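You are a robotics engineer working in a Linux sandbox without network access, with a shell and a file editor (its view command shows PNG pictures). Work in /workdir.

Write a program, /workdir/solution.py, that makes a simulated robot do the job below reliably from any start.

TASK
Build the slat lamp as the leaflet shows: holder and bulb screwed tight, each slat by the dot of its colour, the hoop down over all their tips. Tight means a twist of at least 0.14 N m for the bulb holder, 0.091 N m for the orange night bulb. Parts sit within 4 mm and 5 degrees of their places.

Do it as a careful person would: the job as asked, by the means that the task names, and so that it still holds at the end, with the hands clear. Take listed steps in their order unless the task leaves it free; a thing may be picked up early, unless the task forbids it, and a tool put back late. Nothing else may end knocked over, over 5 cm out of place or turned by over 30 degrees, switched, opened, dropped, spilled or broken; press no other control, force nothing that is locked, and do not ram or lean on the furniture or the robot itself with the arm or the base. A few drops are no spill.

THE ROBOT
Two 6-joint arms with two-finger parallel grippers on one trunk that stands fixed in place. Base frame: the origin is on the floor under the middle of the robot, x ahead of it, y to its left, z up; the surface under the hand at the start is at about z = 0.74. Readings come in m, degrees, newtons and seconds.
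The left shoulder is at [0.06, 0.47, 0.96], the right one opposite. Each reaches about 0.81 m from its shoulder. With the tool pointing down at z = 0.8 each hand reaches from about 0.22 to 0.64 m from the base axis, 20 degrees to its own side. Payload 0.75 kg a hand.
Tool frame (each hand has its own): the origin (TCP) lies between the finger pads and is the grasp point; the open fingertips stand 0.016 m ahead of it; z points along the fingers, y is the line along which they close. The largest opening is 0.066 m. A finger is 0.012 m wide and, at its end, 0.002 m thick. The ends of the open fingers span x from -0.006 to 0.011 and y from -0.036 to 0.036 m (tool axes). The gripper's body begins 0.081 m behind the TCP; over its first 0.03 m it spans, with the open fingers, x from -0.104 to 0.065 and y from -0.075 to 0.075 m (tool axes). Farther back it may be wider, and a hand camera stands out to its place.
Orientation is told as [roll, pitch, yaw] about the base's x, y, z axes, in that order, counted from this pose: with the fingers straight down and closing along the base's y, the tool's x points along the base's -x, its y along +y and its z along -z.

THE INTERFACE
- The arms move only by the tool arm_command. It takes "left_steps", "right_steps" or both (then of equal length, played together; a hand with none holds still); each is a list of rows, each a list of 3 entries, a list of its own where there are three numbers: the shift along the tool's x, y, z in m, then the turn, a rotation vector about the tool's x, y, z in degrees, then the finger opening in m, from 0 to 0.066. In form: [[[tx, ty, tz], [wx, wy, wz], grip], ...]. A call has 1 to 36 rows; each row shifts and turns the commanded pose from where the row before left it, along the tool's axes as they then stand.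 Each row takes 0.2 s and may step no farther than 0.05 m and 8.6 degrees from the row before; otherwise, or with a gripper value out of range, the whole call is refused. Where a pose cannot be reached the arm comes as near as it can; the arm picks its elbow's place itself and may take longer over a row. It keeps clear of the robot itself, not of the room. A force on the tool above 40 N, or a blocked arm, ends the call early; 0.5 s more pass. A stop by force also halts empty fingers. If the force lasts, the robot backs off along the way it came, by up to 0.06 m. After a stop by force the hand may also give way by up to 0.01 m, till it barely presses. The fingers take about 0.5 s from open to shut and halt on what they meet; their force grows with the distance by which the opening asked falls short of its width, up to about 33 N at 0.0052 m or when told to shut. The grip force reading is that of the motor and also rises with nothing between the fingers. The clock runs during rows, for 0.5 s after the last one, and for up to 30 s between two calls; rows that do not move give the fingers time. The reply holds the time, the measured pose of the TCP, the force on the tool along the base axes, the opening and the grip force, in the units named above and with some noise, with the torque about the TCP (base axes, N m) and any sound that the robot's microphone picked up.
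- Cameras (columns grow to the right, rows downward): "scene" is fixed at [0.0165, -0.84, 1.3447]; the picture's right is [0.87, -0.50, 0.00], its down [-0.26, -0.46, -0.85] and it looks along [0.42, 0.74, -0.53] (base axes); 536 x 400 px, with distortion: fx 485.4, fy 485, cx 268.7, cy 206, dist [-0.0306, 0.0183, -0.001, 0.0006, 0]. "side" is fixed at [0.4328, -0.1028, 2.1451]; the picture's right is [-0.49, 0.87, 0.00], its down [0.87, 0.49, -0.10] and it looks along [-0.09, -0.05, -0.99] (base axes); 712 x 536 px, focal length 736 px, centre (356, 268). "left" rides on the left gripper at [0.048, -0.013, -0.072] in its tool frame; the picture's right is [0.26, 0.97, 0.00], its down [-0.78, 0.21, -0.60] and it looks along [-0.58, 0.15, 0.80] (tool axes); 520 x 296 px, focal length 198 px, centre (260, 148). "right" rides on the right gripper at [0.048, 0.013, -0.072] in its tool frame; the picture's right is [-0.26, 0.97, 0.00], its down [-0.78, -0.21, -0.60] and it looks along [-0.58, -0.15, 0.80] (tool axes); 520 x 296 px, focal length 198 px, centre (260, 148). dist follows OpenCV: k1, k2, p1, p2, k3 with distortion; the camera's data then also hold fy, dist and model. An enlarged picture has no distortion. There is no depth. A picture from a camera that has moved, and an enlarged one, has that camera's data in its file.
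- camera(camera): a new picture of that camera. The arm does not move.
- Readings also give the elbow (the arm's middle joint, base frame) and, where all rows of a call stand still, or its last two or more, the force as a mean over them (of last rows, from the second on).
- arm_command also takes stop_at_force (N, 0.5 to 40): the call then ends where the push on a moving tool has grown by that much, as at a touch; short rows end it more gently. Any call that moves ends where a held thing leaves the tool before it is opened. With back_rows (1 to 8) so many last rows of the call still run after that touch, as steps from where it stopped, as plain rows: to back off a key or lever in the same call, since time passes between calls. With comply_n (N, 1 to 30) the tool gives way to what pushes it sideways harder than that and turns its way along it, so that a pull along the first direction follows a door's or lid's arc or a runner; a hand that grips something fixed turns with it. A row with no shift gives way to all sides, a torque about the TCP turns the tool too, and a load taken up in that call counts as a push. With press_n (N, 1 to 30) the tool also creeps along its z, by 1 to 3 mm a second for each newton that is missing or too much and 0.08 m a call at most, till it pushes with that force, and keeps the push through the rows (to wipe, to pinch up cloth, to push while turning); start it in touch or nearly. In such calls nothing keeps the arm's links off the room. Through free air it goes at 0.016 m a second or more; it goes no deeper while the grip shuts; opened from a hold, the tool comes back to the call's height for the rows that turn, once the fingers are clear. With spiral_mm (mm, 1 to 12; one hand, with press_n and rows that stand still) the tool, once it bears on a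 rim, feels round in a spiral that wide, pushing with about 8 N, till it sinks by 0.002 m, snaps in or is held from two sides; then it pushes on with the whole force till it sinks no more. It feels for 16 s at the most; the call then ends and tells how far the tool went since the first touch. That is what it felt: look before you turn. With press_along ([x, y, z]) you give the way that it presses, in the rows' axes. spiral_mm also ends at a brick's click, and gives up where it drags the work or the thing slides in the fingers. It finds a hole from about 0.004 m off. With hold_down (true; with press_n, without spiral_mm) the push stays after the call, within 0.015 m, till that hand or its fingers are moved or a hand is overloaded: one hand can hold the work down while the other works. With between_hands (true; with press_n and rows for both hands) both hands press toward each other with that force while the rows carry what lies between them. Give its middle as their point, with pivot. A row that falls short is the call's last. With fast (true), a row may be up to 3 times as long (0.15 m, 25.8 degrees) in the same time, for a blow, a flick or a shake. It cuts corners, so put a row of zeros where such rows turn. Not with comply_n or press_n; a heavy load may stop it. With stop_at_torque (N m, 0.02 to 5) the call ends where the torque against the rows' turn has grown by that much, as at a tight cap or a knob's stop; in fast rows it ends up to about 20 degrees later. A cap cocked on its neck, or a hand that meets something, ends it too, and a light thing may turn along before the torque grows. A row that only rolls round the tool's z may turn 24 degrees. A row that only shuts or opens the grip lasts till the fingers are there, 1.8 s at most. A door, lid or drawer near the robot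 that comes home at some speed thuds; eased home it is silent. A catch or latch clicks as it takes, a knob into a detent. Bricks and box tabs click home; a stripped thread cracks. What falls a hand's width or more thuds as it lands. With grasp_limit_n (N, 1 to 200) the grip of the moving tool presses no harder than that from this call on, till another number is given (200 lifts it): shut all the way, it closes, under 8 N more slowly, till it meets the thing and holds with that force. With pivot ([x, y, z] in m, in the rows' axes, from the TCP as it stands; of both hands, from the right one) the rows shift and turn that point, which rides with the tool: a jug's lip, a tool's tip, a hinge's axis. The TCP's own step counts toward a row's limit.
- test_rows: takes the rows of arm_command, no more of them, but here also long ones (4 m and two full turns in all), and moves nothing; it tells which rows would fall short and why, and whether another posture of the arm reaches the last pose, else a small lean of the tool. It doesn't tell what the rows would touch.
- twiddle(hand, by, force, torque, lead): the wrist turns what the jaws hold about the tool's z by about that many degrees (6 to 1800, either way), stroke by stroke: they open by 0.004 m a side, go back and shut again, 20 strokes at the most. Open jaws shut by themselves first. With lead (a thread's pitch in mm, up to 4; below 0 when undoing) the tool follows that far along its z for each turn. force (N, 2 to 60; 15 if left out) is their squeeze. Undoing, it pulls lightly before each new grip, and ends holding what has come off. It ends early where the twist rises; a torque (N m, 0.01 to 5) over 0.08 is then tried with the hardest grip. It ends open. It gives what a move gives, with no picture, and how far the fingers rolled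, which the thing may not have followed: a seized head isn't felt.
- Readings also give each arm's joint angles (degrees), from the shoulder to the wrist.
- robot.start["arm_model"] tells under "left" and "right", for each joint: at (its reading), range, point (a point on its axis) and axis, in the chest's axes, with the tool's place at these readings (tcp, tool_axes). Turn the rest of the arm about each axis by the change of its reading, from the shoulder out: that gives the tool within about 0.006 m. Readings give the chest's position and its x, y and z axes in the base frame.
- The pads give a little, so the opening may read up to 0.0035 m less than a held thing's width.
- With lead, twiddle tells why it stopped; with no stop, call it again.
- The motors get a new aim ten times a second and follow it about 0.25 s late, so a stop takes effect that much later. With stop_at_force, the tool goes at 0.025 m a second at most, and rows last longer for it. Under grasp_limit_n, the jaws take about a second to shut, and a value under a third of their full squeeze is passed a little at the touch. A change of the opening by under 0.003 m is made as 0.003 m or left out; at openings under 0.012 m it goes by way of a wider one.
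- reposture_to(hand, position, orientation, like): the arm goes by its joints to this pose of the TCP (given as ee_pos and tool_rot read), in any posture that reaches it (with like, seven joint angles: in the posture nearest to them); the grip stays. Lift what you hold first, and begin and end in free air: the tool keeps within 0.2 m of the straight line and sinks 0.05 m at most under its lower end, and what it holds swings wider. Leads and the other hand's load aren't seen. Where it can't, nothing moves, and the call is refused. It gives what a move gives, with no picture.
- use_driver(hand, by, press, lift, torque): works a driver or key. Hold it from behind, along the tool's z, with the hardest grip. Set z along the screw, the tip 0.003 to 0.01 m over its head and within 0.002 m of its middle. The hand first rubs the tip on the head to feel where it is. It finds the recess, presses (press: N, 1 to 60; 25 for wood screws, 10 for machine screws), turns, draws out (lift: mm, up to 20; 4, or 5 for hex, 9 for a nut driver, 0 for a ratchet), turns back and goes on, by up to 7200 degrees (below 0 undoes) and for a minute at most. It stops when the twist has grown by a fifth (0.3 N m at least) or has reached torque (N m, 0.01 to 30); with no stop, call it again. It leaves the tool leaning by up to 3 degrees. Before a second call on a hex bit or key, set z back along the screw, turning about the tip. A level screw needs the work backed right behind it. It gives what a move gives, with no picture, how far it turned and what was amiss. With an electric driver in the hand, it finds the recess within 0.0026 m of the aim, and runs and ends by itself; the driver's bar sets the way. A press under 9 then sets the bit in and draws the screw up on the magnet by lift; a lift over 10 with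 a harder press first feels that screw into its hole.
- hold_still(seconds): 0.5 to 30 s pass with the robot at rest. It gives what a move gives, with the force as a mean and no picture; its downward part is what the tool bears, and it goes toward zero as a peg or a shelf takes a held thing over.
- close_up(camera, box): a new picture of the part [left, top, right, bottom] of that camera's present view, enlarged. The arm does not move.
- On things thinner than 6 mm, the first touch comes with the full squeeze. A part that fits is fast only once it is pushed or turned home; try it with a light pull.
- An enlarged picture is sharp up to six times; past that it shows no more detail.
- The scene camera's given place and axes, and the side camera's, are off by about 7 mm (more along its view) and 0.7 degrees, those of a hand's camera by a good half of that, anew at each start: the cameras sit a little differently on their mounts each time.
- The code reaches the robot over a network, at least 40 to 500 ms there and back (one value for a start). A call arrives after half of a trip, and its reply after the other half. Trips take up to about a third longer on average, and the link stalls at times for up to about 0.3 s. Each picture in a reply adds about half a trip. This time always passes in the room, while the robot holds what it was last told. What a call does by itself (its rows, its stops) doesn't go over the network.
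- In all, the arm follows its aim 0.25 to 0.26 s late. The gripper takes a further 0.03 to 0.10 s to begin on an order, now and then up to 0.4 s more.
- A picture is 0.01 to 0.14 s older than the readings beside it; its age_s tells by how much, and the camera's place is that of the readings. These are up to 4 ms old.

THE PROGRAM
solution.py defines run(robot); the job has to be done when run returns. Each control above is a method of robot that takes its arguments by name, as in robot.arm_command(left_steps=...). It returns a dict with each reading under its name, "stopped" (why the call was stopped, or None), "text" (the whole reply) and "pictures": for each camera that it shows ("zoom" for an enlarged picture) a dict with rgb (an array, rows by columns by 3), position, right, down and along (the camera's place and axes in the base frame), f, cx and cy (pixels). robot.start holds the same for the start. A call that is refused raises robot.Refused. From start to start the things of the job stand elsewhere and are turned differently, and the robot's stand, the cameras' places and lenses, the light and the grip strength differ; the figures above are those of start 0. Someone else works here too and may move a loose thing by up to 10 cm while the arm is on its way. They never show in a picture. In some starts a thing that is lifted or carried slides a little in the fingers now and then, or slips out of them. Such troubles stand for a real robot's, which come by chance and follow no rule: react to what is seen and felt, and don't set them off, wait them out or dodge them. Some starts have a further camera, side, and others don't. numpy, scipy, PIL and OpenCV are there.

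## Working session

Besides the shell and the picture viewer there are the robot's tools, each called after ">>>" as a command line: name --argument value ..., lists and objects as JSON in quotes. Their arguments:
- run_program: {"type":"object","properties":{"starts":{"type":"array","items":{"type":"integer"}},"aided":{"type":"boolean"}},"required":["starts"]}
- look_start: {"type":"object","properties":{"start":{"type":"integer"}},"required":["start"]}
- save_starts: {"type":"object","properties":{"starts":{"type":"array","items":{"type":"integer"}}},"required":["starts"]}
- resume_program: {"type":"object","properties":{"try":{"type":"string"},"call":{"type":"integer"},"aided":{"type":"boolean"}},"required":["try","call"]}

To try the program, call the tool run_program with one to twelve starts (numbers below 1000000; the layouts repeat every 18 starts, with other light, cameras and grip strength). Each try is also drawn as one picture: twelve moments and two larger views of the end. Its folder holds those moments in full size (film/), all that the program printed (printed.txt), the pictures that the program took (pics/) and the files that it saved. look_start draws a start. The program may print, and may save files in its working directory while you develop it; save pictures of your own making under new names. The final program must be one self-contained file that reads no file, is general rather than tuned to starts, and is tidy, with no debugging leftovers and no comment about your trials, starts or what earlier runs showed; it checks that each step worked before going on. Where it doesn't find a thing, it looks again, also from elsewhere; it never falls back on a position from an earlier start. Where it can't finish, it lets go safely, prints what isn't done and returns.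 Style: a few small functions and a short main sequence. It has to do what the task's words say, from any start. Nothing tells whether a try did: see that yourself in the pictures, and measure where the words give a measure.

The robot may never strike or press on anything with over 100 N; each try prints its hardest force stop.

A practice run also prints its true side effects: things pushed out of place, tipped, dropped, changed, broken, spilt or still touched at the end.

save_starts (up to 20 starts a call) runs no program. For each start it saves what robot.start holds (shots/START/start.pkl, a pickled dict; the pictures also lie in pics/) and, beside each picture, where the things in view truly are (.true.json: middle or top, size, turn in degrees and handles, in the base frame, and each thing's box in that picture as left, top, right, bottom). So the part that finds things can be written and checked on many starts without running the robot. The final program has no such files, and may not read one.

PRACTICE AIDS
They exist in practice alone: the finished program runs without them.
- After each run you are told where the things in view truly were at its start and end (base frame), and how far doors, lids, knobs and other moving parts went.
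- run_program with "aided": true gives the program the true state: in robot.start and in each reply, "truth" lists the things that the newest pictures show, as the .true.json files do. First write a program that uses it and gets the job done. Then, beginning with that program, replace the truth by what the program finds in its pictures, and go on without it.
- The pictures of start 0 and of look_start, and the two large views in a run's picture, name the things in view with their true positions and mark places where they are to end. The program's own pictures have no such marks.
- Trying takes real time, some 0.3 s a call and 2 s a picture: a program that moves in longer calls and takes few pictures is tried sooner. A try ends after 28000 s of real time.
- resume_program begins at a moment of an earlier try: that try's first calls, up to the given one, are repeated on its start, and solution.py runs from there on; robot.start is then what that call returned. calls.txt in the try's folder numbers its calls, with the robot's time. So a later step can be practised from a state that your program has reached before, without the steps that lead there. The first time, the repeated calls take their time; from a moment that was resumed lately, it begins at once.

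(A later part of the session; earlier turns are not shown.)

```bash
cd /workdir && cat src/60_look.py src/65_find.py
```

```text
# ---------------------------------------------------------------- the room: getting about and looking

class Room:
    """The arms, and all that is known of where things are."""

    def __init__(self, robot):
        self.arms = right, left = Arm(robot, "right"), Arm(robot, "left")
        right.other, left.other = left, right
        self.lamp = self.board = None  # the lamp's base stands in stops on a board, and both can shift
        self.dot_colours = None
        self.parts, self.chosen = [], {}  # chosen: the slat for each slot

    def part(self, name):
        return next(part for part in self.parts if part.name == name)

    def things(self):
        if self.board is None:
            return [Thing("all that stands about", pose([0.6, 0, TABLE_Z]), (2, 3, 0.18))]
        return fixtures(self.board) + self.parts

    def obstacles(self, arm):
        return [thing for thing in self.things() if thing is not arm.load] + arm.other.body()

    def hiding(self, subject, arms=None):
        """Balls that fill what may hide a thing: the other parts, the woodwork and the hands."""
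        things = [thing for thing in self.things() if thing is not subject and thing.size.max() < 0.3 and thing.name != "plate"]
        hands = [place_balls(arm.tool(), hand_balls(arm.read("width"))) for arm in arms or self.arms]
        return np.concatenate(hands + [place_balls(thing.frame, thing.balls) for thing in things])

    def ground(self, point):
        """The height of what a thing would lie on at this point."""
        return max(thing.corners[:, 2].max() for thing in fixtures(self.board)
                   if thing.name in ("table", "mat", "rack", "disc") and thing.distances(np.r_[point[:2], thing.middle[2]]) < 0)

    def gap(self, thing, frame):
        """How far a thing at this frame would be from all else but the table and the mat."""
        balls = place_balls(frame, thing.balls)
        return min((other.distances(balls[:, :3]) - balls[:, 3]).min() for other in self.things()
                   if other is not thing and other.name not in ("table", "mat"))

    def move_lamp(self, lamp):
        shift = pose((lamp - self.lamp)[:3, 3] * [1, 1, 0])
        for part in self.parts:
            if all(part is not arm.load for arm in self.arms):
                part.frame = (lamp @ inverse(self.lamp) if part.on_lamp else shift) @ part.frame
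        self.lamp, self.board = lamp, shift @ self.board


def go(room, arm, tool, needed=False):
    """Brings a hand to a frame by a free way, halting once shortly before it to learn the sag there."""
    *corners, end = find_route(arm, arm.solve(tool), room.obstacles(arm), arm.balls(), needed)
    for corner in corners:
        arm.swing(corner)
    distance = np.linalg.norm((arm.tool() - tool)[:3, 3]) + 0.1 * abs(end - arm.goal).max()
    if distance > 90 * MM and gaps(arm, end[None], room.obstacles(arm), arm.balls()) < 25 * MM:
        arm.swing(end + (arm.goal - end) * 55 * MM / distance)
    arm.swing(end)


def park(room, arm):
    if not arm.parked:
        go(room, arm, pose([0.3, arm.read_shoulder[1, 3], 1.05], downward(0.0)), needed=True)
        arm.parked = True


def travel(room, arm, tool):
    """Brings a hand to a frame, with the other one out of the way unless it holds something."""
    if arm.other.load is None:
        park(room, arm.other)
    go(room, arm, tool)


def vantages(arm, point, distances):
    """Tool frames within reach that aim the hand's camera at a point, and the directions from it to the camera."""
    bearing, tilt, spin, distance = np.array(list(itertools.product(
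        range(0, 360, 20), range(5, 80, 12), range(0, 360, 30), distances))).T
    gaze = about(2, bearing * DEG) @ about(1, np.pi - tilt * DEG) @ about(2, spin * DEG)
    axes = gaze @ about(1, 22 * DEG)
    tools = pose(point - distance[:, None] * gaze[:, :, 2] - axes @ arm.mount[:3, 3], axes)
    possible = arm.reaches(tools, REACH - 8 * MM)
    return tools[possible], -gaze[possible, :, 2], distance[possible]


def sees(arm, tool, points, hiding):
    """Which of the points the hand's camera would see with the tool at a frame."""
    camera = tool @ arm.mount
    balls = np.r_[hiding, place_balls(tool, hand_balls(arm.read("width")))]
    return arm.lens.shows(arm.lens.pixels(points, camera), 5) & in_sight(camera[:3, 3], points, balls)


def find_vantage(room, arms, points, subject, wish, barred):
    """The arm and tool frame that see the points best; wish gives the cost of each direction to look from."""
    best = (np.inf, None, None)
    for arm in arms:
        tools, directions, distances = vantages(arm, points.mean(0), (0.18, 0.24, 0.31, 0.39))
        q, hiding = arm.solve(tools), room.hiding(subject, [arm.other])
        costs = wish(directions) + 6 * distances + 0.15 * abs(q - arm.goal).sum(1) + 0.5 * arm.parked
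        for tool in barred:
            costs += 9 * (np.linalg.norm((tools - tool)[:, :3, 3], axis=1) < 0.1)
        things = room.obstacles(arm) + [CLUTTER]
        order = np.argsort(costs)[:1000]
        for k in order[gaps(arm, q[order], things, arm.balls()) > 18 * MM]:
            if costs[k] < best[0]:
                cost = costs[k] + 8 * np.mean(~sees(arm, tools[k], points, hiding))
                best = min(best, (cost, arm, tools[k]), key=lambda choice: choice[0])
    if best[1] is None:
        raise Trouble("there is no place to look from")
    return best[1:]


def padded(points, margin):
    return (points[:, None] + margin * np.r_[np.eye(3), -np.eye(3)]).reshape(-1, 3)


def look(room, arm, points, subject=None):
    """An enlarged picture of the points that knows what may hide the subject in it."""
    view = arm.look(points)
    if subject is not None and subject.name == "slat" and subject.upright and subject is not arm.load:
        view.floor = room.ground(subject.frame[:3, 3]) + MM
    balls = room.hiding(subject)
    depth = (balls[:, :3] - view.frame[:3, 3]) @ view.frame[:3, 2]
    view.hiding = balls[(depth > 0) & view.shows(view.pixels(balls[:, :3]), -(view.focal * balls[:, 3] / depth)[:, None])]
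    return view


def look_from(room, arms, points, subject, wish, margin=20 * MM):
    """A picture of the points from the best place that one of the arms can get to."""
    barred = []
    for _ in range(4):
        arm, tool = find_vantage(room, arms, points, subject, wish, barred)
        try:
            travel(room, arm, tool)
            return look(room, arm, padded(points, margin), subject)
        except NoWay:
            barred.append(tool)
    raise Trouble("there is no way to a place to look from")


def see_lamp(room, arm):
    """The frame of the lamp's base by those of its dots that this hand's camera sees from where it is."""
    rims = padded(dots_of(room.lamp), 3 * MM)
    shown = sees(arm, arm.tool(), rims, room.hiding(None)).reshape(12, 6).sum(1) > 2
    if not shown.any():
        return room.lamp
    view = arm.look(padded(dots_of(room.lamp)[shown], 12 * MM))
    numbers, pixels = find_dots(view, room.lamp, 5 * MM)
    level = pose(np.r_[room.lamp[:2, 3], DISC_Z], about(2, rotvec(room.lamp[:3, :3])[2]))
    return fit_lamp(view, level, numbers, pixels, sizes(2, 2, 1, 0.3, 0.3, 0.8)) if numbers else room.lamp


# ---------------------------------------------------------------- finding things

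def find_lamp(room):
    """Looks down on the table from one spot after another until the ring of slots shows."""
    for x, y in itertools.product((0.36, 0.28, 0.42), (-0.16, 0.16, -0.36, 0.36)):
        arm = room.arms[y > 0]
        travel(room, arm, pose([x, y, 1.03], downward(0.0, 15 * DEG)))
        middle = np.array([x + 0.08, y, DISC_Z])
        view = arm.look(padded(middle[None], 0.26))
        score, pixels = find_slot_ring(view, middle, 0.2)
        if score > 0.35:
            ray = view.frame[:3, :3] @ np.r_[(pixels.mean(0) - view.centre) / view.focal, 1]
            lamp = pose(view.frame[:3, 3] + ray * (DISC_Z - view.frame[2, 3]) / ray[2])
            if sight_lamp(arm.look(padded(dots_of(lamp), 30 * MM)), lamp, 30 * MM):
                room.lamp = room.board = lamp
                return arm
    raise Trouble("the lamp's base is nowhere to be seen")


def calibrate(room, arm, loose):
    """Looks at the base's dots in postures as unlike as can be, from afar at first, and fits the arm's errors to them."""
    tried = [arm.goal]
    for count, distances, margin in ((4, (0.28, 0.34, 0.42), 50 * MM), (13, (0.16, 0.2, 0.26, 0.33), 22 * MM)):
        room.parts = [Thing("slats", room.lamp @ pose([-0.012, y, 0]), (0.28, 0.03 + margin, 0.08 + margin)) for y in (-0.155, 0.155)]
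        q = arm.solve(vantages(arm, room.lamp[:3, 3], distances)[0])
        q = q[(gaps(arm, q, room.things() + [CLUTTER], arm.balls()) > margin - MM) & (abs(q[:, 3:]) < np.array([70, 115, 155]) * DEG).all(1)]
        while len(arm.sightings) < count and len(tried) < count + 10:
            unlike = np.linalg.norm((q[:, None] - tried) * [3, 1.5, 1.5, 2, 2, 1], axis=2).min(1)
            tried.append(q[(unlike - 0.35 * abs(q - arm.goal).sum(1)).argmax()])
            search = 70 * MM if len(arm.sightings) < 2 else 20 * MM
            travel(room, arm, arm.tool(tried[-1]))
            view = arm.look(padded(dots_of(room.lamp), search))
            if dots := sight_lamp(view, room.lamp, search):
                arm.sightings.append((view, *dots))
                room.lamp = room.board = arm.calibrate(room.lamp, loose)
        if len(arm.sightings) < count - 2:
            raise Trouble(f"the {arm.side} hand's camera does not see the lamp's base well enough")
    arm.gain = max(1, 145 / np.median([view.rgb[..., 1] for view, _, _ in arm.sightings]))


def name_colours(samples):
    """Sorts twelve things, each given by some of its pixels, into three of each of the slats' colours."""
    names = SLAT_COLOURS * 3
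    scores = np.array([np.median(hue(colours), axis=0) for colours in samples]) @ unit(np.array([HUES[name] for name in names])).T
    return [names[k] for k in linear_sum_assignment(scores, maximize=True)[1]]


def read_dots(room, arm):
    seen = [view.colours(view.pixels(dots_of(room.lamp))[None], view.smooth)[0] for view, _, _ in arm.sightings]
    room.dot_colours = name_colours(np.swapaxes(seen, 0, 1))


def refit(thing, views, starts=1):
    """Corrects the frame of a thing at rest by its outline in pictures, and tells whether it is there."""
    if thing.name == "slat" and thing.upright:
        pivot, freedom = thing.frame, sizes(1.5, 1.5, 0.3, 1.5, 0.7, 1)
    else:
        pivot, freedom = pose(thing.middle), sizes(4, 4, 0.5, 0.5, 0.5, 6)
    return fit_part(views, thing, pivot, freedom, starts) > CLEAR


def find_slats(room):
    """Sees each of the slats in the two racks, and its colour."""
    room.parts = [Thing("slat", room.board @ pose([x, y, MAT_Z - DISC_Z], about(2, np.pi / 2)), SLAT)
                  for x in np.arange(6) * 0.046 - 0.127 for y in (-0.155, 0.155)]
    seen = {}
    for bearing, side in itertools.product((225, 135, 250, 110, 200, 160), (0, 1)):
        if unseen := [slat for slat in room.parts[side::2] if slat not in seen]:
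            way = unit(heading(bearing * DEG) + 0.8 * Z)
            points = np.array([place(slat.frame, Z * z) for slat in unseen for z in (0.03, 0.08, 0.13)])
            view = look_from(room, room.arms, points, None, lambda ways: -8 * ways @ way)
            for slat in unseen:
                view.hiding, view.floor = room.hiding(slat), RACK_Z + MM
                if len(paint(view, "slat", slat.frame)) > 12 and refit(slat, [view], 3):
                    seen[slat] = paint(view, "slat", slat.frame)
    if len(seen) < 12:
        raise Trouble("not all the slats stand in the racks")
    for slat, colour in zip(seen, name_colours(seen.values())):
        slat.colour = colour


def resting(thing, spot, count=24):
    """Frames in which a thing can rest on a spot."""
    if thing.name == "hoop":
        return pose(spot)[None]
    lying = pointing(heading(np.arange(count) * 2 * np.pi / count)) @ about(2, np.pi / 2 * (thing.name == "slat"))
    return pose(spot + Z * thing.size.min() / 2, lying) @ pose(-Z * thing.size / 2)


def suspects(room, thing, view, spot, half):
    """Frames at which a picture seems to show a thing that rests on the table, the clearest first."""
    frames = resting(thing, spot)
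    if thing.name == "holder":
        frames = np.r_[frames[:12], [pose(spot - 4 * MM * Z)]]
    found, middles = [], []
    for frame in scan(view, thing, frames, half):
        trial = Thing(thing.name, frame, thing.size, thing.colour)
        if len(middles) < 8 and sum(np.linalg.norm(trial.middle - middle) < 25 * MM for middle in middles) < 2:
            middles.append(trial.middle)
            way = trial.middle - view.frame[:3, 3]
            trial.frame = shifted(frame, way / way[2] * (room.ground(trial.middle) - trial.corners[:, 2].min()))
            if len(paint(view, thing.name, trial.frame)) > 12 and room.gap(thing, trial.frame) > -12 * MM:
                found.append((fit_part([view], trial, pose(trial.middle), sizes(4, 4, 1, 1, 1, 12), 6), trial.frame))
    return [frame for score, frame in sorted(found, key=lambda fit: -fit[0]) if score > CLEAR]


def coloured_room(room, thing, views, spot, half):
    """The points of the largest piece of free room round a spot that has the thing's colour in all the pictures."""
    grid = level_grid(spot, half, 4 * MM) + np.arange(-3, 36)[:, None, None, None] * 4 * MM * Z
    masks = [cv2.dilate(np.uint8(colour_match(np.float32(view.smooth), thing.colour) > 0.3), np.ones((5, 5))) for view in views]
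    pixels = [view.pixels(grid.reshape(len(grid), -1, 3)) for view in views]
    hits = np.array([view.shows(at) & (view.colours(at, mask) > 0) for view, at, mask in zip(views, pixels, masks)])
    keep = hits.sum(0) > 1
    points, hits = grid.reshape(len(grid), -1, 3)[keep], hits[:, keep]
    misses = [~hit & np.concatenate([view.sees(some) for some in np.array_split(points, 100)]) for view, hit in zip(views, hits)]
    taken = [other.distances(points) < (7 * MM if other.colour == thing.colour or other.name == "leaflet" else -2 * MM)
             for other in room.things() if other is not thing]
    keep[keep] = ~np.any(misses + taken, 0)
    pieces, count = label(keep.reshape(grid.shape[:3]), np.ones((3, 3, 3)))
    return grid[pieces == 1 + np.bincount(pieces.ravel())[1:].argmax()] if count else np.zeros((0, 3))


def fallen_slat(room, thing, views, spot, half):
    """Frames at which pictures from several sides seem to show a slat, however it lies or leans."""
    points = coloured_room(room, thing, views, spot, half)
    if len(points) < 40:
        return []
    along = np.linalg.svd(points - points.mean(0), full_matrices=False)[2][0]
    reach, fits = (points - points.mean(0)) @ along, []
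    for end, roll in itertools.product((reach.min(), reach.max()), np.arange(4) * 45 * DEG):
        for way in (along, -along):
            middle = pose(points.mean(0) + (end - np.sign(end) * (SLAT[2] / 2 + 2 * MM)) * along, pointing(way) @ about(2, roll))
            trial = Thing("slat", middle @ pose(-Z * SLAT / 2), SLAT, thing.colour)
            fits.append((fit_part(views, trial, middle, sizes(3, 3, 5, 3, 3, 15), 2), trial.frame))
    score, frame = max(fits, key=lambda fit: fit[0])
    return [frame] if score > CLEAR else []


def hole_evidence(view, holder, radius, darkness):
    """For the holder's far and near end: above zero if the picture shows a hole there of at least this radius in mm."""
    evidence, frame = [], holder.frame
    for end, height in ((1, 38), (-1, 0)):
        facing = end * frame[:3, 2] @ unit(view.frame[:3, 3] - place(frame, height * MM * Z))
        inner, outer = (np.median(view.colours(view.pixels(place(frame, lathe((height, r))))[None])) for r in (radius, 12))
        evidence.append(max(facing - 0.2, 0) * (1 - darkness - inner / outer))
    return np.array(evidence)


def tip_evidence(view, slat):
    """Above zero if the picture puts the slat's round end, where the middle outruns the edges, at its frame's far end."""
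    evidence, facing = 0, abs(slat.frame[:3, 1] @ unit(view.frame[:3, 3] - slat.middle))
    for end, height in ((1, 122), (-1, 3)):
        lines = place(slat.frame, np.array([[(x, 0, height + z) for z in np.arange(-9, 9, 0.3)] for x in (-7.5, 0, 7.5)]) * MM)
        lengths = (colour_match(view.colours(view.pixels(lines)), slat.colour) > 0.3).mean(1)
        if view.sees(lines.reshape(-1, 3)).all() and lengths.min() > 0.1:
            evidence += end * facing * (lengths @ [-1, 2, -1] - 0.12)
    return evidence


def examine(room, thing, lenient=True):
    """Looks at a thing closely from two sides, corrects its frame, and tells whether it is there."""
    along = thing.frame[:3, 2] if abs(thing.frame[2, 2]) < 0.7 else Y
    aside = np.cross(along, Z) * (0.3 if thing.name == "holder" else 2)
    views, freedom = [], sizes(3, 3, 4, 4, 4, 5)
    for way in (unit(along + aside) + Z, Z - unit(along + aside)):
        views.append(look_from(room, room.arms, thing.corners, thing, lambda ways: -8 * ways @ unit(way), 18 * MM))
    score, right_way = fit_part(views, thing, pose(thing.middle), freedom, 8), 0
    if score < CLEAR and lenient and thing.name != "slat":  # it may lie otherwise, or a little aside
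        for thing.frame in suspects(room, thing, views[0], np.r_[thing.middle[:2], MAT_Z], 50 * MM)[:2]:
            if fit_part(views, thing, pose(thing.middle), freedom, 4) > CLEAR + 0.04:
                return examine(room, thing, lenient=False)
    if thing.name == "holder":  # it has a hole at each end, and the wide one is its socket
        score += min(0, sum(hole_evidence(view, thing, 2.5, 0.15).sum() for view in views))
        right_way = sum(hole_evidence(view, thing, 6.5, 0.3) @ [1, -1] for view in views)
    elif thing.name == "slat" and not thing.upright:
        right_way = sum(tip_evidence(view, thing) for view in views)
    if score > CLEAR and right_way < 0:
        thing.frame = thing.frame @ pose(Z * thing.size, about(1, np.pi))
    return score > CLEAR


def search_patch(room, thing, spots, slant):
    """Looks for a thing round some spots of the table. Tells whether it is there, and gives the picture from above."""
    middle, margin = spots.mean(0), 90 * MM if thing.name == "slat" else 35 * MM
    thing.frame = resting(thing, middle)[0]
    view = look_from(room, room.arms, spots, thing, lambda ways: -8 * ways @ unit(Z + slant), margin)
    if thing.name == "slat":
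        sides = [look_from(room, room.arms, spots, thing, lambda ways: -8 * ways @ unit(side + Z + slant), margin) for side in (Y, -X, -Y)]
        frames = fallen_slat(room, thing, [view] + sides, middle, 1.4 * PATCH)
    else:
        frames = suspects(room, thing, view, middle, 1.4 * PATCH)[:2]
    for thing.frame in frames:
        if examine(room, thing):
            return True, view
    return False, view


def locate(room, thing):
    """Searches the table for a loose thing, outward from where it was thought to be and each time from another slant."""
    spots = np.array(list(itertools.product(np.arange(0.24, 0.72, 0.02), np.arange(-0.86, 0.7, 0.02), [MAT_Z])))
    spots = spots[np.linalg.norm(spots - thing.middle, axis=1).argsort()]
    for patches, slant in ((3, 0 * X), (6, 0.4 * (Y - X)), (40, -0.3 * (X + Y))):
        unseen = spots
        for _ in range(patches):
            if len(unseen):
                near = unseen[np.linalg.norm(unseen - unseen[0], axis=1) < 0.09][::3]
                found, view = search_patch(room, thing, near, slant)
                if found:
                    return
                seen = view.sees(padded(unseen[1:] + (DISC_Z - MAT_Z + 25 * MM) * Z, 20 * MM)).reshape(-1, 6).all(1)
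                unseen = unseen[1:][~seen | (abs(unseen[1:] - near.mean(0)).max(1) > PATCH)]
    raise DeadEnd(f"the {thing.colour} {thing.name} is nowhere to be seen")


def find_again(room, thing):
    """Finds a thing that may have moved or fallen."""
    if not examine(room, thing):
        for arm in room.arms:
            park(room, arm)
            arm.grip(WIDE)
        locate(room, thing)
    thing.in_doubt = False
```

```bash
cd /workdir && cat src/70_handle.py src/80_build.py
```

```text
# ---------------------------------------------------------------- taking and putting

def descend(arm, tool, heights, away=Z):
    """Brings the open fingers down to a frame by way of some heights over it, and tells whether they got there."""
    for height in heights:
        arm.settle()
        arm.slide(shifted(tool, height * MM * away))
    return any(arm.steer(tool) @ away < limit * MM for limit in (1.5, 2, 3))


def take(room, thing, move):
    """Grips a thing, after a last look at it, and lifts it or takes it over from the other hand."""
    arm, giver = move.arm, move.arm.other
    arm.opening, thing.tries, thing.in_doubt = move.grasp.opening, thing.tries + 1, True
    if giver.load is None:
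        thing.frame = move.source
    tool = thing.frame @ move.grasp.tool
    away = -tool[:3, 2] if giver.load or thing.name == "slat" and not thing.upright else Z
    travel(room, arm, shifted(tool, LIFT * away))
    views = [look(room, arm, padded(thing.corners, (14 if giver.load else 8) * MM), thing)]
    if not (fit_part(views, thing, pose(thing.middle), sizes(3, 3, 3, 3, 3, 3), 16) > CLEAR if giver.load else refit(thing, views, 4)):
        raise Trouble(f"the {thing.name} is not where it was")
    tool = thing.frame @ move.grasp.tool
    if giver.load:
        giver.hold = inverse(giver.tool()) @ thing.frame
    if not descend(arm, tool, (21, 12, 5), away):
        raise Trouble(f"the fingers met something over the {thing.name}")
    if thing.name == "slat" and abs(thing.frame[2, 1]) > 0.9:
        arm.steer(shifted(tool, -2.5 * MM * Z))  # it is only as high as the arm is unsure, so feel for what it lies on
    if not 0.85 * move.grasp.width - 1.5 * MM < arm.grip(0, grasp_limit_n=200) < 1.12 * move.grasp.width + 0.5 * MM:
        raise Trouble(f"the fingers missed the {thing.name}")
    off = inverse(arm.tool()) @ tool
    arm.load, arm.hold = thing, pose(off[:3, 3] * [1, 0, 1], about(1, rotvec(off[:3, :3])[1])) @ inverse(move.grasp.tool)
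    thing.move, thing.tries, thing.on_lamp = move, 0, False
    if giver.load:
        let_go(giver, WIDE / 2, -giver.tool()[:3, 2])
    else:
        arm.rise()


def measure_load(room, arm, watched):
    """Finds how the thing sits in the fingers: with this hand's camera, or if watched from two sides with the other's."""
    thing, watcher, views, tools = arm.load, arm.other, [], []
    if watched:
        points = np.r_[place(thing.frame, FOOT), [thing.middle]] if thing.name == "slat" else thing.corners
        way, freedom = thing.frame[:3, 1], sizes(3, 2, 3, 1.5, 3, 1.5)
        for _ in range(2):
            views.append(look_from(room, [watcher], points, thing, lambda ways: 5 * (1 - abs(ways @ way))))
            tools.append(arm.tool())
            views[-1].frame = room.lamp @ inverse(see_lamp(room, watcher)) @ views[-1].frame
            way = unit(np.cross(views[-1].frame[:3, 3] - thing.middle, Z))
        park(room, watcher)
        for view, crept in zip(views, arm.tool() @ inverse(np.array(tools))):
            view.frame, view.hiding = crept @ view.frame, place_balls(crept, view.hiding)
    else:
        views.append(look(room, arm, padded(thing.corners[::2] if thing.name == "slat" else thing.corners, 16 * MM), thing))
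        freedom = sizes(1.5, 0.4, 1.5, 0.6, 2.5, 0.6)
    pads, shape = arm.tool() @ pose(np.array([3, 0, 9]) * MM), Thing(thing.name, thing.frame, thing.size)
    for widening, starts, needed in ((1, 8, CLEAR + 0.15), (np.array([2.5, 1, 2.5, 1.5, 3, 1.5]), 24, CLEAR)):
        if fit_part(views, shape, pads, freedom * widening, starts) > needed:
            arm.hold = inverse(arm.tool()) @ shape.frame
            return
    raise Trouble(f"the {thing.name} does not show clearly in the fingers")


def staging(room, arm, target):
    """Where to wait with the load beside its target, and whether the hand's own camera sees enough of it there."""
    sideways = np.array([0, 20, -20, 35, -35]) * MM
    frames = shifted(target, LIFT * Z + sideways[:, None] * target[:3, 1])
    tools = frames @ inverse(arm.hold)
    hiding = room.hiding(arm.load, [arm.other])
    seen = np.array([sees(arm, tool, place(frame, FOOT), hiding).all() if arm.load.name == "slat" else arm.load.name == "holder"
                     for tool, frame in zip(tools, frames)])
    room_left = np.minimum(gaps(arm, arm.solve(tools), room.obstacles(arm), arm.balls()), 11 * MM)
    best = np.argmax(room_left + 5 * MM * seen - abs(sideways) / 50 - ~arm.reaches(tools))
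    return tools[best], seen[best]


def lower(arm, target, entry):
    """Lines the load up over the rim of its place and brings it down until it bears on something.

    The first stretch sets every joint going the way that it will keep. Tells how far above the place the load stays.
    """
    for height in (12 * MM, 7.5 * MM):
        arm.slide(shifted(target, (entry + height) * Z) @ inverse(arm.hold))
        arm.settle()
    off, free_sag, lag, push = (arm.load.frame - target)[:3, 3], arm.sag, 0, 0
    for _ in range(18):
        before = off[2]
        lining_up = before > entry + 4.5 * MM or (before > entry > 0 and np.linalg.norm(off[:2]) > 1.1 * MM)
        height = max(before - 2.5 * MM, entry + 1.5 * MM) + max(push, 0) if lining_up else max(before - 5 * MM, -2 * MM)
        off = arm.steer(shifted(target, height * Z), arm.hold) + height * Z
        lag, push = lag + off[2] - height, 0 if lining_up else push + off[2] - height
        if off[2] < MM or lag > 15 * MM or (push > min(2 * MM + off[2], 9 * MM) and before - off[2] < 1.5 * MM):
            break
    arm.settle()
    arm.sag = free_sag
    return off[2]


def let_go(arm, opening, away=Z):
    arm.load = None
    arm.grip(opening)
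    arm.rise(LIFT, away)


def put(room, thing):
    """Sets a held thing down at its move's target and lets go, once it has gone all the way there."""
    arm, move, retries, thing.tries = thing.move.arm, thing.move, thing.tries, thing.tries + 1
    tool, seen = staging(room, arm, room.lamp @ move.target)
    travel(room, arm, tool)
    if move.entry:
        room.move_lamp(see_lamp(room, arm))
    measure_load(room, arm, watched=move.entry > 0 and (not seen or retries % 3 > 0))
    feel_about = (retries > 2) * MM * heading(2.4 * retries)
    if lower(arm, shifted(room.lamp @ move.target, feel_about), move.entry) > max(0.55 * move.entry, 2.5 * MM):
        raise Trouble(f"the {thing.name} did not go all the way down")
    thing.frame, thing.tries, thing.in_doubt = room.lamp @ move.target, 0, move.entry > 0 and thing.name in ("slat", "hoop")
    let_go(arm, move.grasp.opening)
    if thing.name == "slat" and move.entry:
        view = look(room, arm, padded(thing.corners, 8 * MM), thing)
        seen = fit_part([view], thing, thing.frame, sizes(1, 1, 2, 2, 2, 1), 4) > CLEAR
        thing.in_doubt = not (seen and sits_at(room, thing, move.target, 0.6))


def sits_at(room, thing, home, share):
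    """Whether a thing is within a share of the 4 mm and 5 degrees that are allowed."""
    off = inverse(room.lamp @ home) @ thing.frame
    return np.linalg.norm(off[:3, 3]) < share * 4 * MM and off[2, 2] > np.cos(share * 5 * DEG)


def free_spots(room):
    return place(room.board, np.array([(x, y, MAT_Z - DISC_Z) for x in (-0.11, -0.03, 0.05) for y in (-0.31, -0.245, 0.245, 0.31)]))


def set_down(room, arm):
    """Lets go of the load, as it is held, on the part of the mat with the most room."""
    thing = arm.load
    frames = shifted(thing.frame, free_spots(room) - np.r_[thing.middle[:2], thing.corners[:, 2].min()])
    costs = awkwardness(arm, frames @ inverse(arm.hold), arm.read("width"), room.obstacles(arm))
    frame = frames[np.argmin([min(cost, 99) + 0.2 / max(room.gap(thing, frame), MM) for cost, frame in zip(costs, frames)])]
    travel(room, arm, shifted(frame, LIFT * Z) @ inverse(arm.hold))
    lower(arm, frame, 0)
    thing.tries = 0
    let_go(arm, arm.read("width") + 12 * MM)


def draw_back(room):
    """Opens fingers that hold nothing and draws the hands back from what they are close to."""
    for arm in sorted(room.arms, key=lambda arm: arm.load is not None):
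        if arm.load is None and arm.opening == 0:
            arm.grip(arm.read("width") + 10 * MM)
        if arm.reply.get("stopped") or gaps(arm, arm.joints[None], room.obstacles(arm), arm.balls()) < 15 * MM:
            arm.rise(20 * MM, -arm.tool()[:3, 2] if arm.other.load else Z)


# ---------------------------------------------------------------- the steps of the job

def rests(room, thing):
    """Frames in which the thing can be laid on the mat clear of all else, to be taken anew."""
    frames = np.concatenate([resting(thing, spot, 12) for spot in free_spots(room)])
    if thing.name == "hoop":
        frames = np.concatenate([likenesses("hoop", frame)[::2] for frame in frames])
    return np.array([frame for frame in frames if room.gap(thing, frame) > 8 * MM])


def next_move(room, thing, home):
    """The move that takes a part toward its home on the lamp; its target is given in the lamp's frame."""
    target, things = room.lamp @ home, room.things()
    if giver := next((arm for arm in room.arms if arm.load), None):
        move = plan_handover(giver, giver.other, target, [other for other in things if other is not thing])
    else:
        move = plan_move(room.arms, thing, target, things)
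        if thing.name != "slat" and move.cost > 25:
            move = plan_move(room.arms, thing, target, things, rests(room, thing))
        elif move.cost > (99 if thing.upright else 25):
            move = plan_pickup(room.arms, thing, things)
    if move.cost == np.inf:
        thing.tries, thing.in_doubt = thing.tries + 1, True
        raise Trouble(f"the {thing.name} cannot be reached")
    if move.target is None:
        return move
    arrives = np.linalg.norm((move.target - target)[:3, 3]) < MM
    return move._replace(target=inverse(room.lamp) @ move.target, entry=KINDS[thing.name].entry * arrives)


def hand_over(room, slat, home):
    giver, move = slat.move.arm, next_move(room, slat, home)
    travel(room, giver, move.source @ inverse(giver.hold))
    take(room, slat, move)


def bring(room, thing, home):
    """Moves a part to its home on the lamp, going on from wherever it is."""
    for share in (0.9, 0.8, 0.9, 1, 1, 1, 1):
        if all(arm.load is None for arm in room.arms):
            if thing.in_doubt:
                find_again(room, thing)
            thing.on_lamp = sits_at(room, thing, home, share)
            if thing.on_lamp:
                return
            take(room, thing, next_move(room, thing, home))
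        if thing.tries >= 9:
            set_down(room, thing.move.arm)
        elif thing.move.target is None:
            hand_over(room, thing, home)
        else:
            put(room, thing)
    raise Trouble(f"the {thing.name} does not stay in its place")


def wind(arm, readings, twist):
    """Rolls the wrist through one stroke in small steps, and tells whether it met clearly more than the twist."""
    for _ in range(22):
        arm.follow([arm.goal + np.array([0, 0, 0, 0, 0, 12]) * DEG], rest=2)
        readings.append(arm.read("wrist_torque")[2])
        limit = min(np.median(readings + [0.05] * 3), 0.08) + twist + 0.08
        if readings[-1] > limit:
            arm.send([arm.command])
            if arm.read("wrist_torque")[2] > limit - 0.04:
                return True
    return False


def screw(room, thing, thread):
    """Turns a part down its thread until it is tight; if that comes too soon, a new grip has to confirm it."""
    tools = pose(place(room.lamp, Z * (thread.seat + thing.size[2] - 3 * MM)), downward(np.arange(72) * 5 * DEG))
    arm = max(room.arms, key=lambda arm: arm.reaches(shifted(tools, 40 * MM * Z)).any())
    tool = tools[abs(arm.solve(tools)[:, 5] + 130 * DEG).argmin()]
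    arm.opening = opening = thing.size[0] + 13 * MM
    travel(room, arm, shifted(tool, 40 * MM * Z))
    room.move_lamp(see_lamp(room, arm))
    tool[:2, 3] = room.lamp[:2, 3]
    descend(arm, tool, (28, 14, 6))
    readings, tight = [], False
    for stroke in range(9):
        if arm.grip(0, grasp_limit_n=thread.squeeze + 3 * max(stroke - 4, 0)) < thing.size[0] - 4 * MM:
            thing.in_doubt = True
            raise Trouble(f"the {thing.name} is not on its thread")
        was_tight, tight = tight, wind(arm, readings, thread.twist)
        arm.grip(opening)
        if tight and (was_tight or len(readings) * 12 * DEG > 0.85 * thread.angle):
            arm.rise(35 * MM)
            thing.frame = room.lamp @ pose(thread.seat * Z)
            return
        arm.follow(arm.goal - np.outer(np.arange(1, 13) / 12, [0, 0, 0, 0, 0, arm.goal[5] + 130 * DEG]))
        arm.steer(tool)
    raise Trouble(f"the {thing.name} does not get tight")


def choose_slat(room, slot):
    """The slat for this slot that leaves the best ones for the later slots of its colour."""
    free = [part for part in room.parts if part.colour == room.dot_colours[slot] and not part.on_lamp]
    things, costs = room.things(), []
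    for later in SLOT_ORDER[SLOT_ORDER.index(slot):]:
        target = room.lamp @ slot_frame(later)
        if room.dot_colours[later] == room.dot_colours[slot]:
            costs.append([min(plan_move(room.arms, slat, target, things).cost, 70 - 10 * len(costs)) for slat in free])
        things = things + [Thing("slat", target, SLAT)]
    return free[linear_sum_assignment(np.square(costs))[1][0]]


def find_base(room):
    for arm in room.arms:
        arm.rise(5 * MM)
    first = find_lamp(room)
    calibrate(room, first, loose=True)
    calibrate(room, first.other, loose=False)
    read_dots(room, first)


def find_parts(room):
    """Finds the slats, then each loose part, beginning the search at the side of the base where it belongs."""
    find_slats(room)
    for name, colour, x, y in (("holder", "cream", -0.04, -0.31), ("bulb", "orange", 0.04, -0.31), ("hoop", "brown", 0, 0.3)):
        room.parts.append(Thing(name, room.board @ pose([x, y, MAT_Z - DISC_Z]), KINDS[name].size, colour))
        locate(room, room.parts[-1])


def screw_in(room, name):
    bring(room, room.part(name), pose(THREADS[name].start * Z))
    screw(room, room.part(name), THREADS[name])


def put_in_slat(room, slot):
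    if slot not in room.chosen:
        room.chosen[slot] = choose_slat(room, slot)
    bring(room, room.chosen[slot], slot_frame(slot))


def put_on_hoop(room):
    bring(room, room.part("hoop"), pose(HOOP_HEIGHT * Z))


def withdraw(room):
    for arm in room.arms:
        if arm.load is not None:
            set_down(room, arm)
        park(room, arm)


def persist(room, step, *arguments):
    """Runs a step, and again after each mishap, until it has worked."""
    for tries in range(24):
        try:
            if tries:
                draw_back(room)
            return step(room, *arguments)
        except Trouble as trouble:
            print(f"Mishap: {trouble}.")
    raise DeadEnd("the same step keeps failing")


def run(robot):
    room = Room(robot)
    to_do = [("find the base", find_base), ("find the parts", find_parts),
             ("screw in the holder", screw_in, "holder"), ("screw in the bulb", screw_in, "bulb"),
             *((f"put in slat {count}", put_in_slat, slot) for count, slot in enumerate(SLOT_ORDER, 1)),
             ("put on the hoop", put_on_hoop), ("clear the hands", withdraw)]
    try:
        while to_do:
            persist(room, *to_do[0][1:])
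            del to_do[0]
        print("The lamp is built.")
    except DeadEnd as reason:
        print(f"Giving up, as {reason}. Not done: {', '.join(step[0] for step in to_do)}.")
        with suppress(DeadEnd):
            persist(room, withdraw)
```

```bash
cd /workdir && cat dev/trace.py dev/t.py | head -150; ls runs/044_start303 | head; wc runs/044_start303/trace.txt
```

```text
import time as _t, builtins as _b
_TF=open('trace.txt','w')
def print(*a,**k):
    _b.print(*a,**k,file=_TF,flush=True)
    if isinstance(a[0],str) and a[0].startswith(('Giving','The lamp')): _b.print(a[0][:90],_call())
VERB=1
def _call(): return REC.base+len(REC.log)
def _wrap(name,post):
    f=globals()[name]
    def g(*a,**k):
        t=_t.process_time()
        try: r=f(*a,**k)
        except Trouble as e: print(f'  !{name}@{_call()}: {e}');raise
        post(r,_t.process_time()-t,*a,**k);return r
    globals()[name]=g
def _f(v,d=1): return '['+' '.join(f'{x:.{d}f}' for x in np.ravel(v))+']'
_fit=fit_part
def fit_part(views,thing,pivot,freedom,starts):
    f0=thing.frame;r=_fit(views,thing,pivot,freedom,starts);d=inverse(f0)@thing.frame
    if starts not in (2,6) or r>CLEAR: OUT.append(('fit',thing.name,[_pack(v) for v in views],f0,thing.frame,r,pivot,freedom,_call(),thing.colour))
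    if VERB>0 and starts>3 and starts!=6: print(f' #{len(OUT)-1} c{r:.2f}',_f(np.r_[d[:3,3]/MM,rotvec(d[:3,:3])/DEG]),end='')
    return r
def _pack(v):
    if not hasattr(v,'packed'): v.packed=cv2.imencode('.png',v.rgb)[1]
    return dict(png=v.packed,focal=v.focal,centre=v.centre,frame=v.frame,floor=v.floor,hiding=v.hiding.astype(np.float32))
_wrap('plan_move',lambda r,t,*a,**k: t>3 and print(f' plan {t:.0f}s',end=''))
_wrap('find_route',lambda r,t,*a,**k: t>3 and print(f' route {t:.0f}s',end=''))
_take=take
def take(room,thing,move):
    T=move.source@move.grasp.tool
    print(f'\n@{_call()} take {thing.name} {thing.colour or ""} {_f((thing.middle-room.lamp[:3,3])/MM,0)} {move.arm.side[0]} cost {move.cost:.0f} lean {np.degrees(np.arcsin(-move.grasp.tool[2,0])):.0f} w{move.grasp.width/MM:.0f} ->{_f(move.target[:3,3]/MM,0) if move.target is not None else f'spare {_f(move.grasp.tool[:3,3]/MM,0)} {np.degrees(np.arccos(-move.grasp.tool[2,2])):.0f}'}',end='')
    _take(room,thing,move);print(f' w{move.arm.read("width")/MM:.1f}',end='')
_ml=Room.move_lamp
def _move_lamp(s,l):
    d=inverse(s.lamp)@l;print(' lamp',_f(np.r_[d[:3,3]/MM,rotvec(d[:3,:3])/DEG]),end='');_ml(s,l)
Room.move_lamp=_move_lamp
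_S=[];_snd=Arm.send
def _send(s,*a,**k):
    try: _snd(s,*a,**k)
    finally:
        if _S and s.load: _R.append(rotvec((inverse(_S[0])@s.tool()@s.hold)[:3,:3])/DEG)
        if _S and _S[0] is not None: _S.append(((s.tool()@(s.hold if s.load else np.eye(4))-_S[0])[:3,3])/MM)
Arm.send=_send
_lower=lower
def lower(arm,target,entry):
    _S[:]=[target];del _R[:];r=_lower(arm,target,entry);print(f'\n    low {r/MM:.1f}',''.join(m if isinstance(m,str) else _f(m) for m in _S[1:]),'rot',_f(_R[min(2,len(_R)-1)]),_f(_R[-1]),end='');del _S[:];return r
_R=[]
_desc=descend
def descend(arm,tool,*h):
    _S[:]=[tool];r=_desc(arm,tool,*h);print('\n    desc',r,''.join(_f(m) for m in _S[1:]),end='');del _S[:];return r
_meas=measure_load
def measure_load(room,arm,watched):
    print(f'\n    watch' if watched else '\n    own',end='');return _meas(room,arm,watched)
_fs=fallen_slat
def fallen_slat(room,thing,views,spot,half):
    t=_t.process_time();n=len(OUT);r=_fs(room,thing,views,spot,half);del OUT[n:]
    OUT.append(('fallen',thing.colour,[_pack(v) for v in views],spot,half,r,_call(),[(p.name,p.frame,p.size,p.colour) for p in room.things() if p is not thing]))
    print(f' fallen#{len(OUT)-1} {len(r)} {_t.process_time()-t:.0f}s',end='');return r
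_exa=examine
def examine(room,thing,**k):
    print(f' exam@{_call()}',end='');return _exa(room,thing,**k)
_screw=screw
def screw(room,thing,*a):
    n=len(REC.log)
    try: _screw(room,thing,*a)
    finally:
        t=[d['right_wrist_torque'][2] for _,k,d in REC.log[n:] if len(k.get('right_steps',[]))==3 and abs(k['right_steps'][0][1][2])>5]
        print(f'\n screw {len(t)*12} deg, med {np.median(t):.2f}',_f(t[-8:],2),end='')

_fl=fit_lamp
def fit_lamp(view,lamp,numbers,pixels,*a):
    r=_fl(view,lamp,numbers,pixels,*a)
    if a: print(f' dots{len(numbers)}/{np.abs(view.pixels(dots_of(r)[numbers])-pixels).max()/view.focal*200:.1f}',end='')
    return r
_te=tip_evidence
def tip_evidence(v,f):
    r=_te(v,f);print(f' tip{r:.2f}',end='');return r
_pers=persist
def persist(room,step,*a):
    _pers(room,step,*a);save('ck_'+step.__name__+''.join(map(str,a)),room)
    if step.__name__=='find_parts': print('\n',_f(room.lamp[:3,3]/MM),''.join(c[0] for c in room.dot_colours),''.join(p.colour[0] for p in room.parts),_call())
_fa=find_again
def find_again(room,thing):
    _fa(room,thing);print(' again',_f((thing.middle-room.lamp[:3,3])/MM),_f(thing.frame[2,:3],2),end='')
_sd=set_down
def set_down(room,arm):
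    print(f'\n@{_call()} set_down',end='');_sd(room,arm)
_se=hole_evidence
def hole_evidence(v,f,*a):
    r=_se(v,f,*a);print(f' ev{_f(r,2)}',end='');return r
_loc=locate
def locate(room,thing):
    print(f'\n@{_call()} locate {thing.name}',end='');_loc(room,thing);print(' ->',_f((thing.middle-room.board[:3,3])/MM,0),_f(thing.frame[:3,2],2),end='')
import resource as _res
_wd=withdraw
def withdraw(room):
    _wd(room);print('\nmaxrss',_res.getrusage(0).ru_maxrss//1024,'cpu',round(_t.process_time()))
calls.txt
ck_find_base.pkl
ck_find_parts.pkl
ck_put_in_slat0.pkl
ck_put_in_slat1.pkl
ck_put_in_slat10.pkl
ck_put_in_slat11.pkl
ck_put_in_slat2.pkl
ck_put_in_slat3.pkl
ck_put_in_slat4.pkl
  120  2375 12959 runs/044_start303/trace.txt
```

```bash
cd /workdir && grep -n 'Mishap' runs/044_start303/trace.txt | cut -c1-200
```

```text
22:    low 15.7 [-1.4 -1.2 25.2][0.1 1.3 24.6][0.6 -0.2 23.1][0.6 -0.5 20.5][0.1 0.1 17.2][1.5 1.2 15.8][1.1 1.1 15.7] rot [-0.2 -0.5 0.0] [-1.0 -1.2 -0.6]Mishap: the slat did not go all the way down.
29:    low 17.8 [2.1 1.7 30.6][1.6 -0.9 25.0][-1.5 0.6 19.4][-0.9 -0.8 17.9][-0.5 -1.2 18.0][-0.5 -1.5 17.9][-0.5 -1.4 17.8][0.8 -0.5 17.8][0.4 -0.2 17.9][1.4 -1.4 17.8] rot [0.2 -0.1 0.1] [0.3 1.0 -0
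31:Mishap: the left arm lost what it held.
33:@440 locate slat fallen#31 1 4s exam@455 #32 c0.86 [0.6 0.1 -0.0 -0.1 -0.3 1.6] tip0.43 tip0.05 -> [36 19 36] [-0.49 -0.28 0.82] again [35.6 19.0 35.9] [-0.01 -0.57 0.82]Mishap: the slat cannot be 
36:Mishap: there is no free way for the left arm.
39:Mishap: there is no free way for the left arm.
42:Mishap: there is no free way for the left arm.
45:Mishap: there is no free way for the left arm.
48:Mishap: there is no free way for the left arm.
51:Mishap: there is no free way for the left arm.
54:Mishap: there is no free way for the left arm.
57:Mishap: there is no free way for the left arm.
60:Mishap: there is no free way for the left arm.
63:Mishap: there is no free way for the left arm.
94:    low 21.7 [0.1 -0.1 27.6][-1.6 -1.6 22.5][0.9 1.5 20.9][0.3 0.3 21.4][0.4 0.3 21.6][0.1 -0.2 21.7][0.1 -0.1 21.8][0.1 0.0 21.7][-0.2 0.4 21.7] rot [0.2 -0.5 -0.3] [0.5 -0.8 -0.3]Mishap: the slat
```

```bash
cd /workdir && sed -n 17,72p runs/044_start303/trace.txt | cut -c1-420
```

```text
    desc True [-0.3 0.1 25.3][0.4 0.3 17.0][0.5 0.3 5.0][0.3 0.4 0.1]
 screw 552 deg, med 0.04 [0.00 0.02 0.03 0.02 0.06 0.10 0.22 0.27]
@354 take slat green [-84 153 33] r cost 12 lean 20 w3 ->[48 -0 -16] #24 c0.88 [-0.3 -0.3 0.0 -1.8 -0.1 0.4]
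    desc True [1.5 1.8 24.9][-0.0 -1.2 13.1][-0.3 -0.7 2.2][-0.7 -0.6 -1.2] w1.9 dots3/0.0 lamp [-0.1 -0.3 0.1 0.0 0.0 -0.2]
    own #25 c0.88 [-1.7 0.5 0.3 0.3 0.6 0.1]
    low 15.7 [-1.4 -1.2 25.2][0.1 1.3 24.6][0.6 -0.2 23.1][0.6 -0.5 20.5][0.1 0.1 17.2][1.5 1.2 15.8][1.1 1.1 15.7] rot [-0.2 -0.5 0.0] [-1.0 -1.2 -0.6]Mishap: the slat did not go all the way down.
 dots3/0.2 lamp [0.2 0.0 0.4 -0.0 0.1 0.1]
    watch dots8/0.1 route 4s dots6/0.0 #26 c0.85 [0.6 -0.9 0.0 -0.3 0.0 0.7]
    low 0.2 [-2.1 -2.7 26.7][2.6 0.8 24.6][0.9 0.8 21.6][0.1 -0.3 18.9][0.4 0.2 15.8][-0.1 0.1 11.2][0.2 0.1 6.5][0.5 0.7 3.2][0.8 0.7 0.2] rot [-0.5 -0.4 -0.2] [-1.6 -1.4 -0.5] #27 c0.87 [0.0 0.1 0.3 -0.2 -0.2 0.1]
@402 take slat blue [53 156 32] l cost 11 lean 15 w3 ->[42 24 -16] #28 c0.86 [0.1 -1.3 0.0 -2.2 -0.1 -0.0]
    desc True [0.3 -0.4 22.9][-1.4 -1.0 10.3][1.7 0.8 5.7][-0.4 -0.5 -0.4] w1.9 dots2/0.0 lamp [-0.5 0.2 -0.3 0.0 -0.1 -0.2]
    own #29 c0.79 [5.3 1.3 -0.2 0.5 -2.7 0.0]
    low 17.8 [2.1 1.7 30.6][1.6 -0.9 25.0][-1.5 0.6 19.4][-0.9 -0.8 17.9][-0.5 -1.2 18.0][-0.5 -1.5 17.9][-0.5 -1.4 17.8][0.8 -0.5 17.8][0.4 -0.2 17.9][1.4 -1.4 17.8] rot [0.2 -0.1 0.1] [0.3 1.0 -0.1]Mishap: the slat did not go all the way down.
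   [stopped at call 428 arm_command stopped in row 4 (left hand): the held thing left the tool; the commanded pose is now the measured one ]
Mishap: the left arm lost what it held.
 exam@430 #30 c0.25 [0.0 0.0 0.0 -0.0 -0.0 -0.0]
@440 locate slat fallen#31 1 4s exam@455 #32 c0.86 [0.6 0.1 -0.0 -0.1 -0.3 1.6] tip0.43 tip0.05 -> [36 19 36] [-0.49 -0.28 0.82] again [35.6 19.0 35.9] [-0.01 -0.57 0.82]Mishap: the slat cannot be reached.
 exam@462 #33 c0.88 [-0.2 -0.0 -0.1 0.0 0.1 -1.1] tip0.43 tip0.05 again [35.7 19.0 35.9] [0.00 -0.57 0.82]
@468 take slat blue [36 19 36] l cost 35 lean 42 w3 ->spare [4 -0 47] 42  !find_route@469: there is no free way for the left arm
Mishap: there is no free way for the left arm.
 exam@469 #34 c0.86 [-0.0 -0.0 0.2 0.0 -0.1 -1.3] tip0.13 tip0.05 again [35.7 18.9 36.1] [0.01 -0.57 0.82]
@475 take slat blue [36 19 36] l cost 37 lean 42 w3 ->spare [4 -0 47] 42  !find_route@475: there is no free way for the left arm
Mishap: there is no free way for the left arm.
 exam@475 #35 c0.85 [0.0 0.1 -0.2 -0.1 0.1 -0.3] tip0.39 tip0.07 again [35.5 18.9 35.8] [0.02 -0.57 0.82]
@481 take slat blue [36 19 36] l cost 35 lean 54 w3 ->spare [6 -0 70] 54  !find_route@481: there is no free way for the left arm
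Mishap: there is no free way for the left arm.
 exam@481 #36 c0.85 [-0.0 0.1 0.1 0.1 -0.0 0.5] tip0.42 tip0.05 again [35.5 18.9 35.9] [0.01 -0.57 0.82]
@487 take slat blue [36 19 36] l cost 39 lean 42 w3 ->spare [4 -0 47] 42  !find_route@487: there is no free way for the left arm
Mishap: there is no free way for the left arm.
 exam@487 #37 c0.85 [-0.1 -0.1 0.1 -0.0 -0.0 -0.4] tip0.41 tip0.05 again [35.6 18.8 36.1] [0.02 -0.57 0.82]
@493 take slat blue [36 19 36] l cost 38 lean 42 w3 ->spare [4 -0 47] 42  !find_route@493: there is no free way for the left arm
Mishap: there is no free way for the left arm.
 exam@493 #38 c0.85 [0.2 -0.0 0.1 0.0 -0.0 0.7] tip0.40 tip0.05 again [35.5 18.9 36.1] [0.01 -0.57 0.82]
@499 take slat blue [36 19 36] l cost 41 lean 42 w3 ->spare [4 -0 47] 42  !find_route@499: there is no free way for the left arm
Mishap: there is no free way for the left arm.
 exam@499 #39 c0.86 [0.0 0.0 0.0 -0.1 -0.0 -0.4] tip0.43 tip0.04 again [35.4 18.9 36.1] [0.01 -0.57 0.82]
@505 take slat blue [35 19 36] l cost 42 lean 42 w3 ->spare [4 -0 47] 42  !find_route@505: there is no free way for the left arm
Mishap: there is no free way for the left arm.
 exam@505 #40 c0.85 [-0.0 -0.1 0.1 0.1 -0.0 0.5] tip0.43 tip0.00 again [35.5 18.9 36.2] [0.01 -0.57 0.82]
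@511 take slat blue [36 19 36] l cost 37 lean 42 w3 ->spare [4 -0 47] 42  !find_route@511: there is no free way for the left arm
Mishap: there is no free way for the left arm.
 exam@511 #41 c0.86 [-0.2 0.2 -0.2 -0.1 0.1 -0.4] tip0.41 tip0.06 again [35.5 18.8 36.0] [0.01 -0.57 0.82]
@517 take slat blue [35 19 36] l cost 36 lean 42 w3 ->spare [4 -0 47] 42  !find_route@517: there is no free way for the left arm
Mishap: there is no free way for the left arm.
 exam@517 #42 c0.86 [0.0 0.1 0.0 -0.0 -0.0 0.3] tip0.43 tip0.05 again [35.4 18.7 35.9] [0.01 -0.57 0.82]
@523 take slat blue [35 19 36] l cost 40 lean 42 w3 ->spare [4 -0 47] 42  !find_route@523: there is no free way for the left arm
Mishap: there is no free way for the left arm.
 exam@523 #43 c0.86 [-0.1 -0.1 0.1 0.0 0.1 -0.2] tip0.41 tip0.06 again [35.5 18.7 36.0] [0.01 -0.57 0.82]
@529 take slat blue [35 19 36] l cost 40 lean 42 w3 ->spare [4 -0 47] 42 route 10s #44 c0.84 [1.1 0.3 0.2 0.2 -0.1 0.2]
    desc True [-14.6 8.8 11.7][-9.0 3.0 7.6][-2.3 2.9 4.4][2.5 0.9 3.3] w1.9
@541 take slat blue [-77 32 240] r cost 15 lean 45 w3 ->[42 24 -16] #45 c0.88 [0.4 -1.0 -1.8 -0.4 -1.7 1.9]
    desc True [-7.8 -13.3 15.1][-3.4 -9.0 6.9][-1.0 -4.0 2.3][-0.5 -0.2 0.5] w1.9 lamp [0.0 0.0 0.0 0.0 -0.0 0.0]
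    watch dots7/0.3 route 18s dots6/0.1 #46 c0.86 [-2.1 0.2 1.1 -0.0 1.3 0.8]
    low 0.5 [-0.5 0.2 29.7][0.7 1.4 24.7][0.1 0.3 21.3][-0.7 -0.4 17.7][0.4 0.4 15.1][0.1 -0.6 8.7][0.5 0.2 3.4][0.3 0.4 0.5] rot [-0.1 -0.2 0.2] [-0.4 -0.3 -0.4] #47 c0.87 [0.0 0.4 0.8 0.0 -1.2 0.3]
@576 take slat yellow [-130 152 33] r cost 9 lean 15 w3 ->[42 -24 -16] #48 c0.90 [-0.0 1.0 0.0 2.0 -0.1 0.0]
    desc True [-1.1 0.2 19.9][0.1 0.4 13.9][0.5 0.3 4.6][0.1 -1.3 -1.7] w1.9 dots3/0.2 lamp [0.7 -1.2 0.4 -0.0 0.0 0.5]
```

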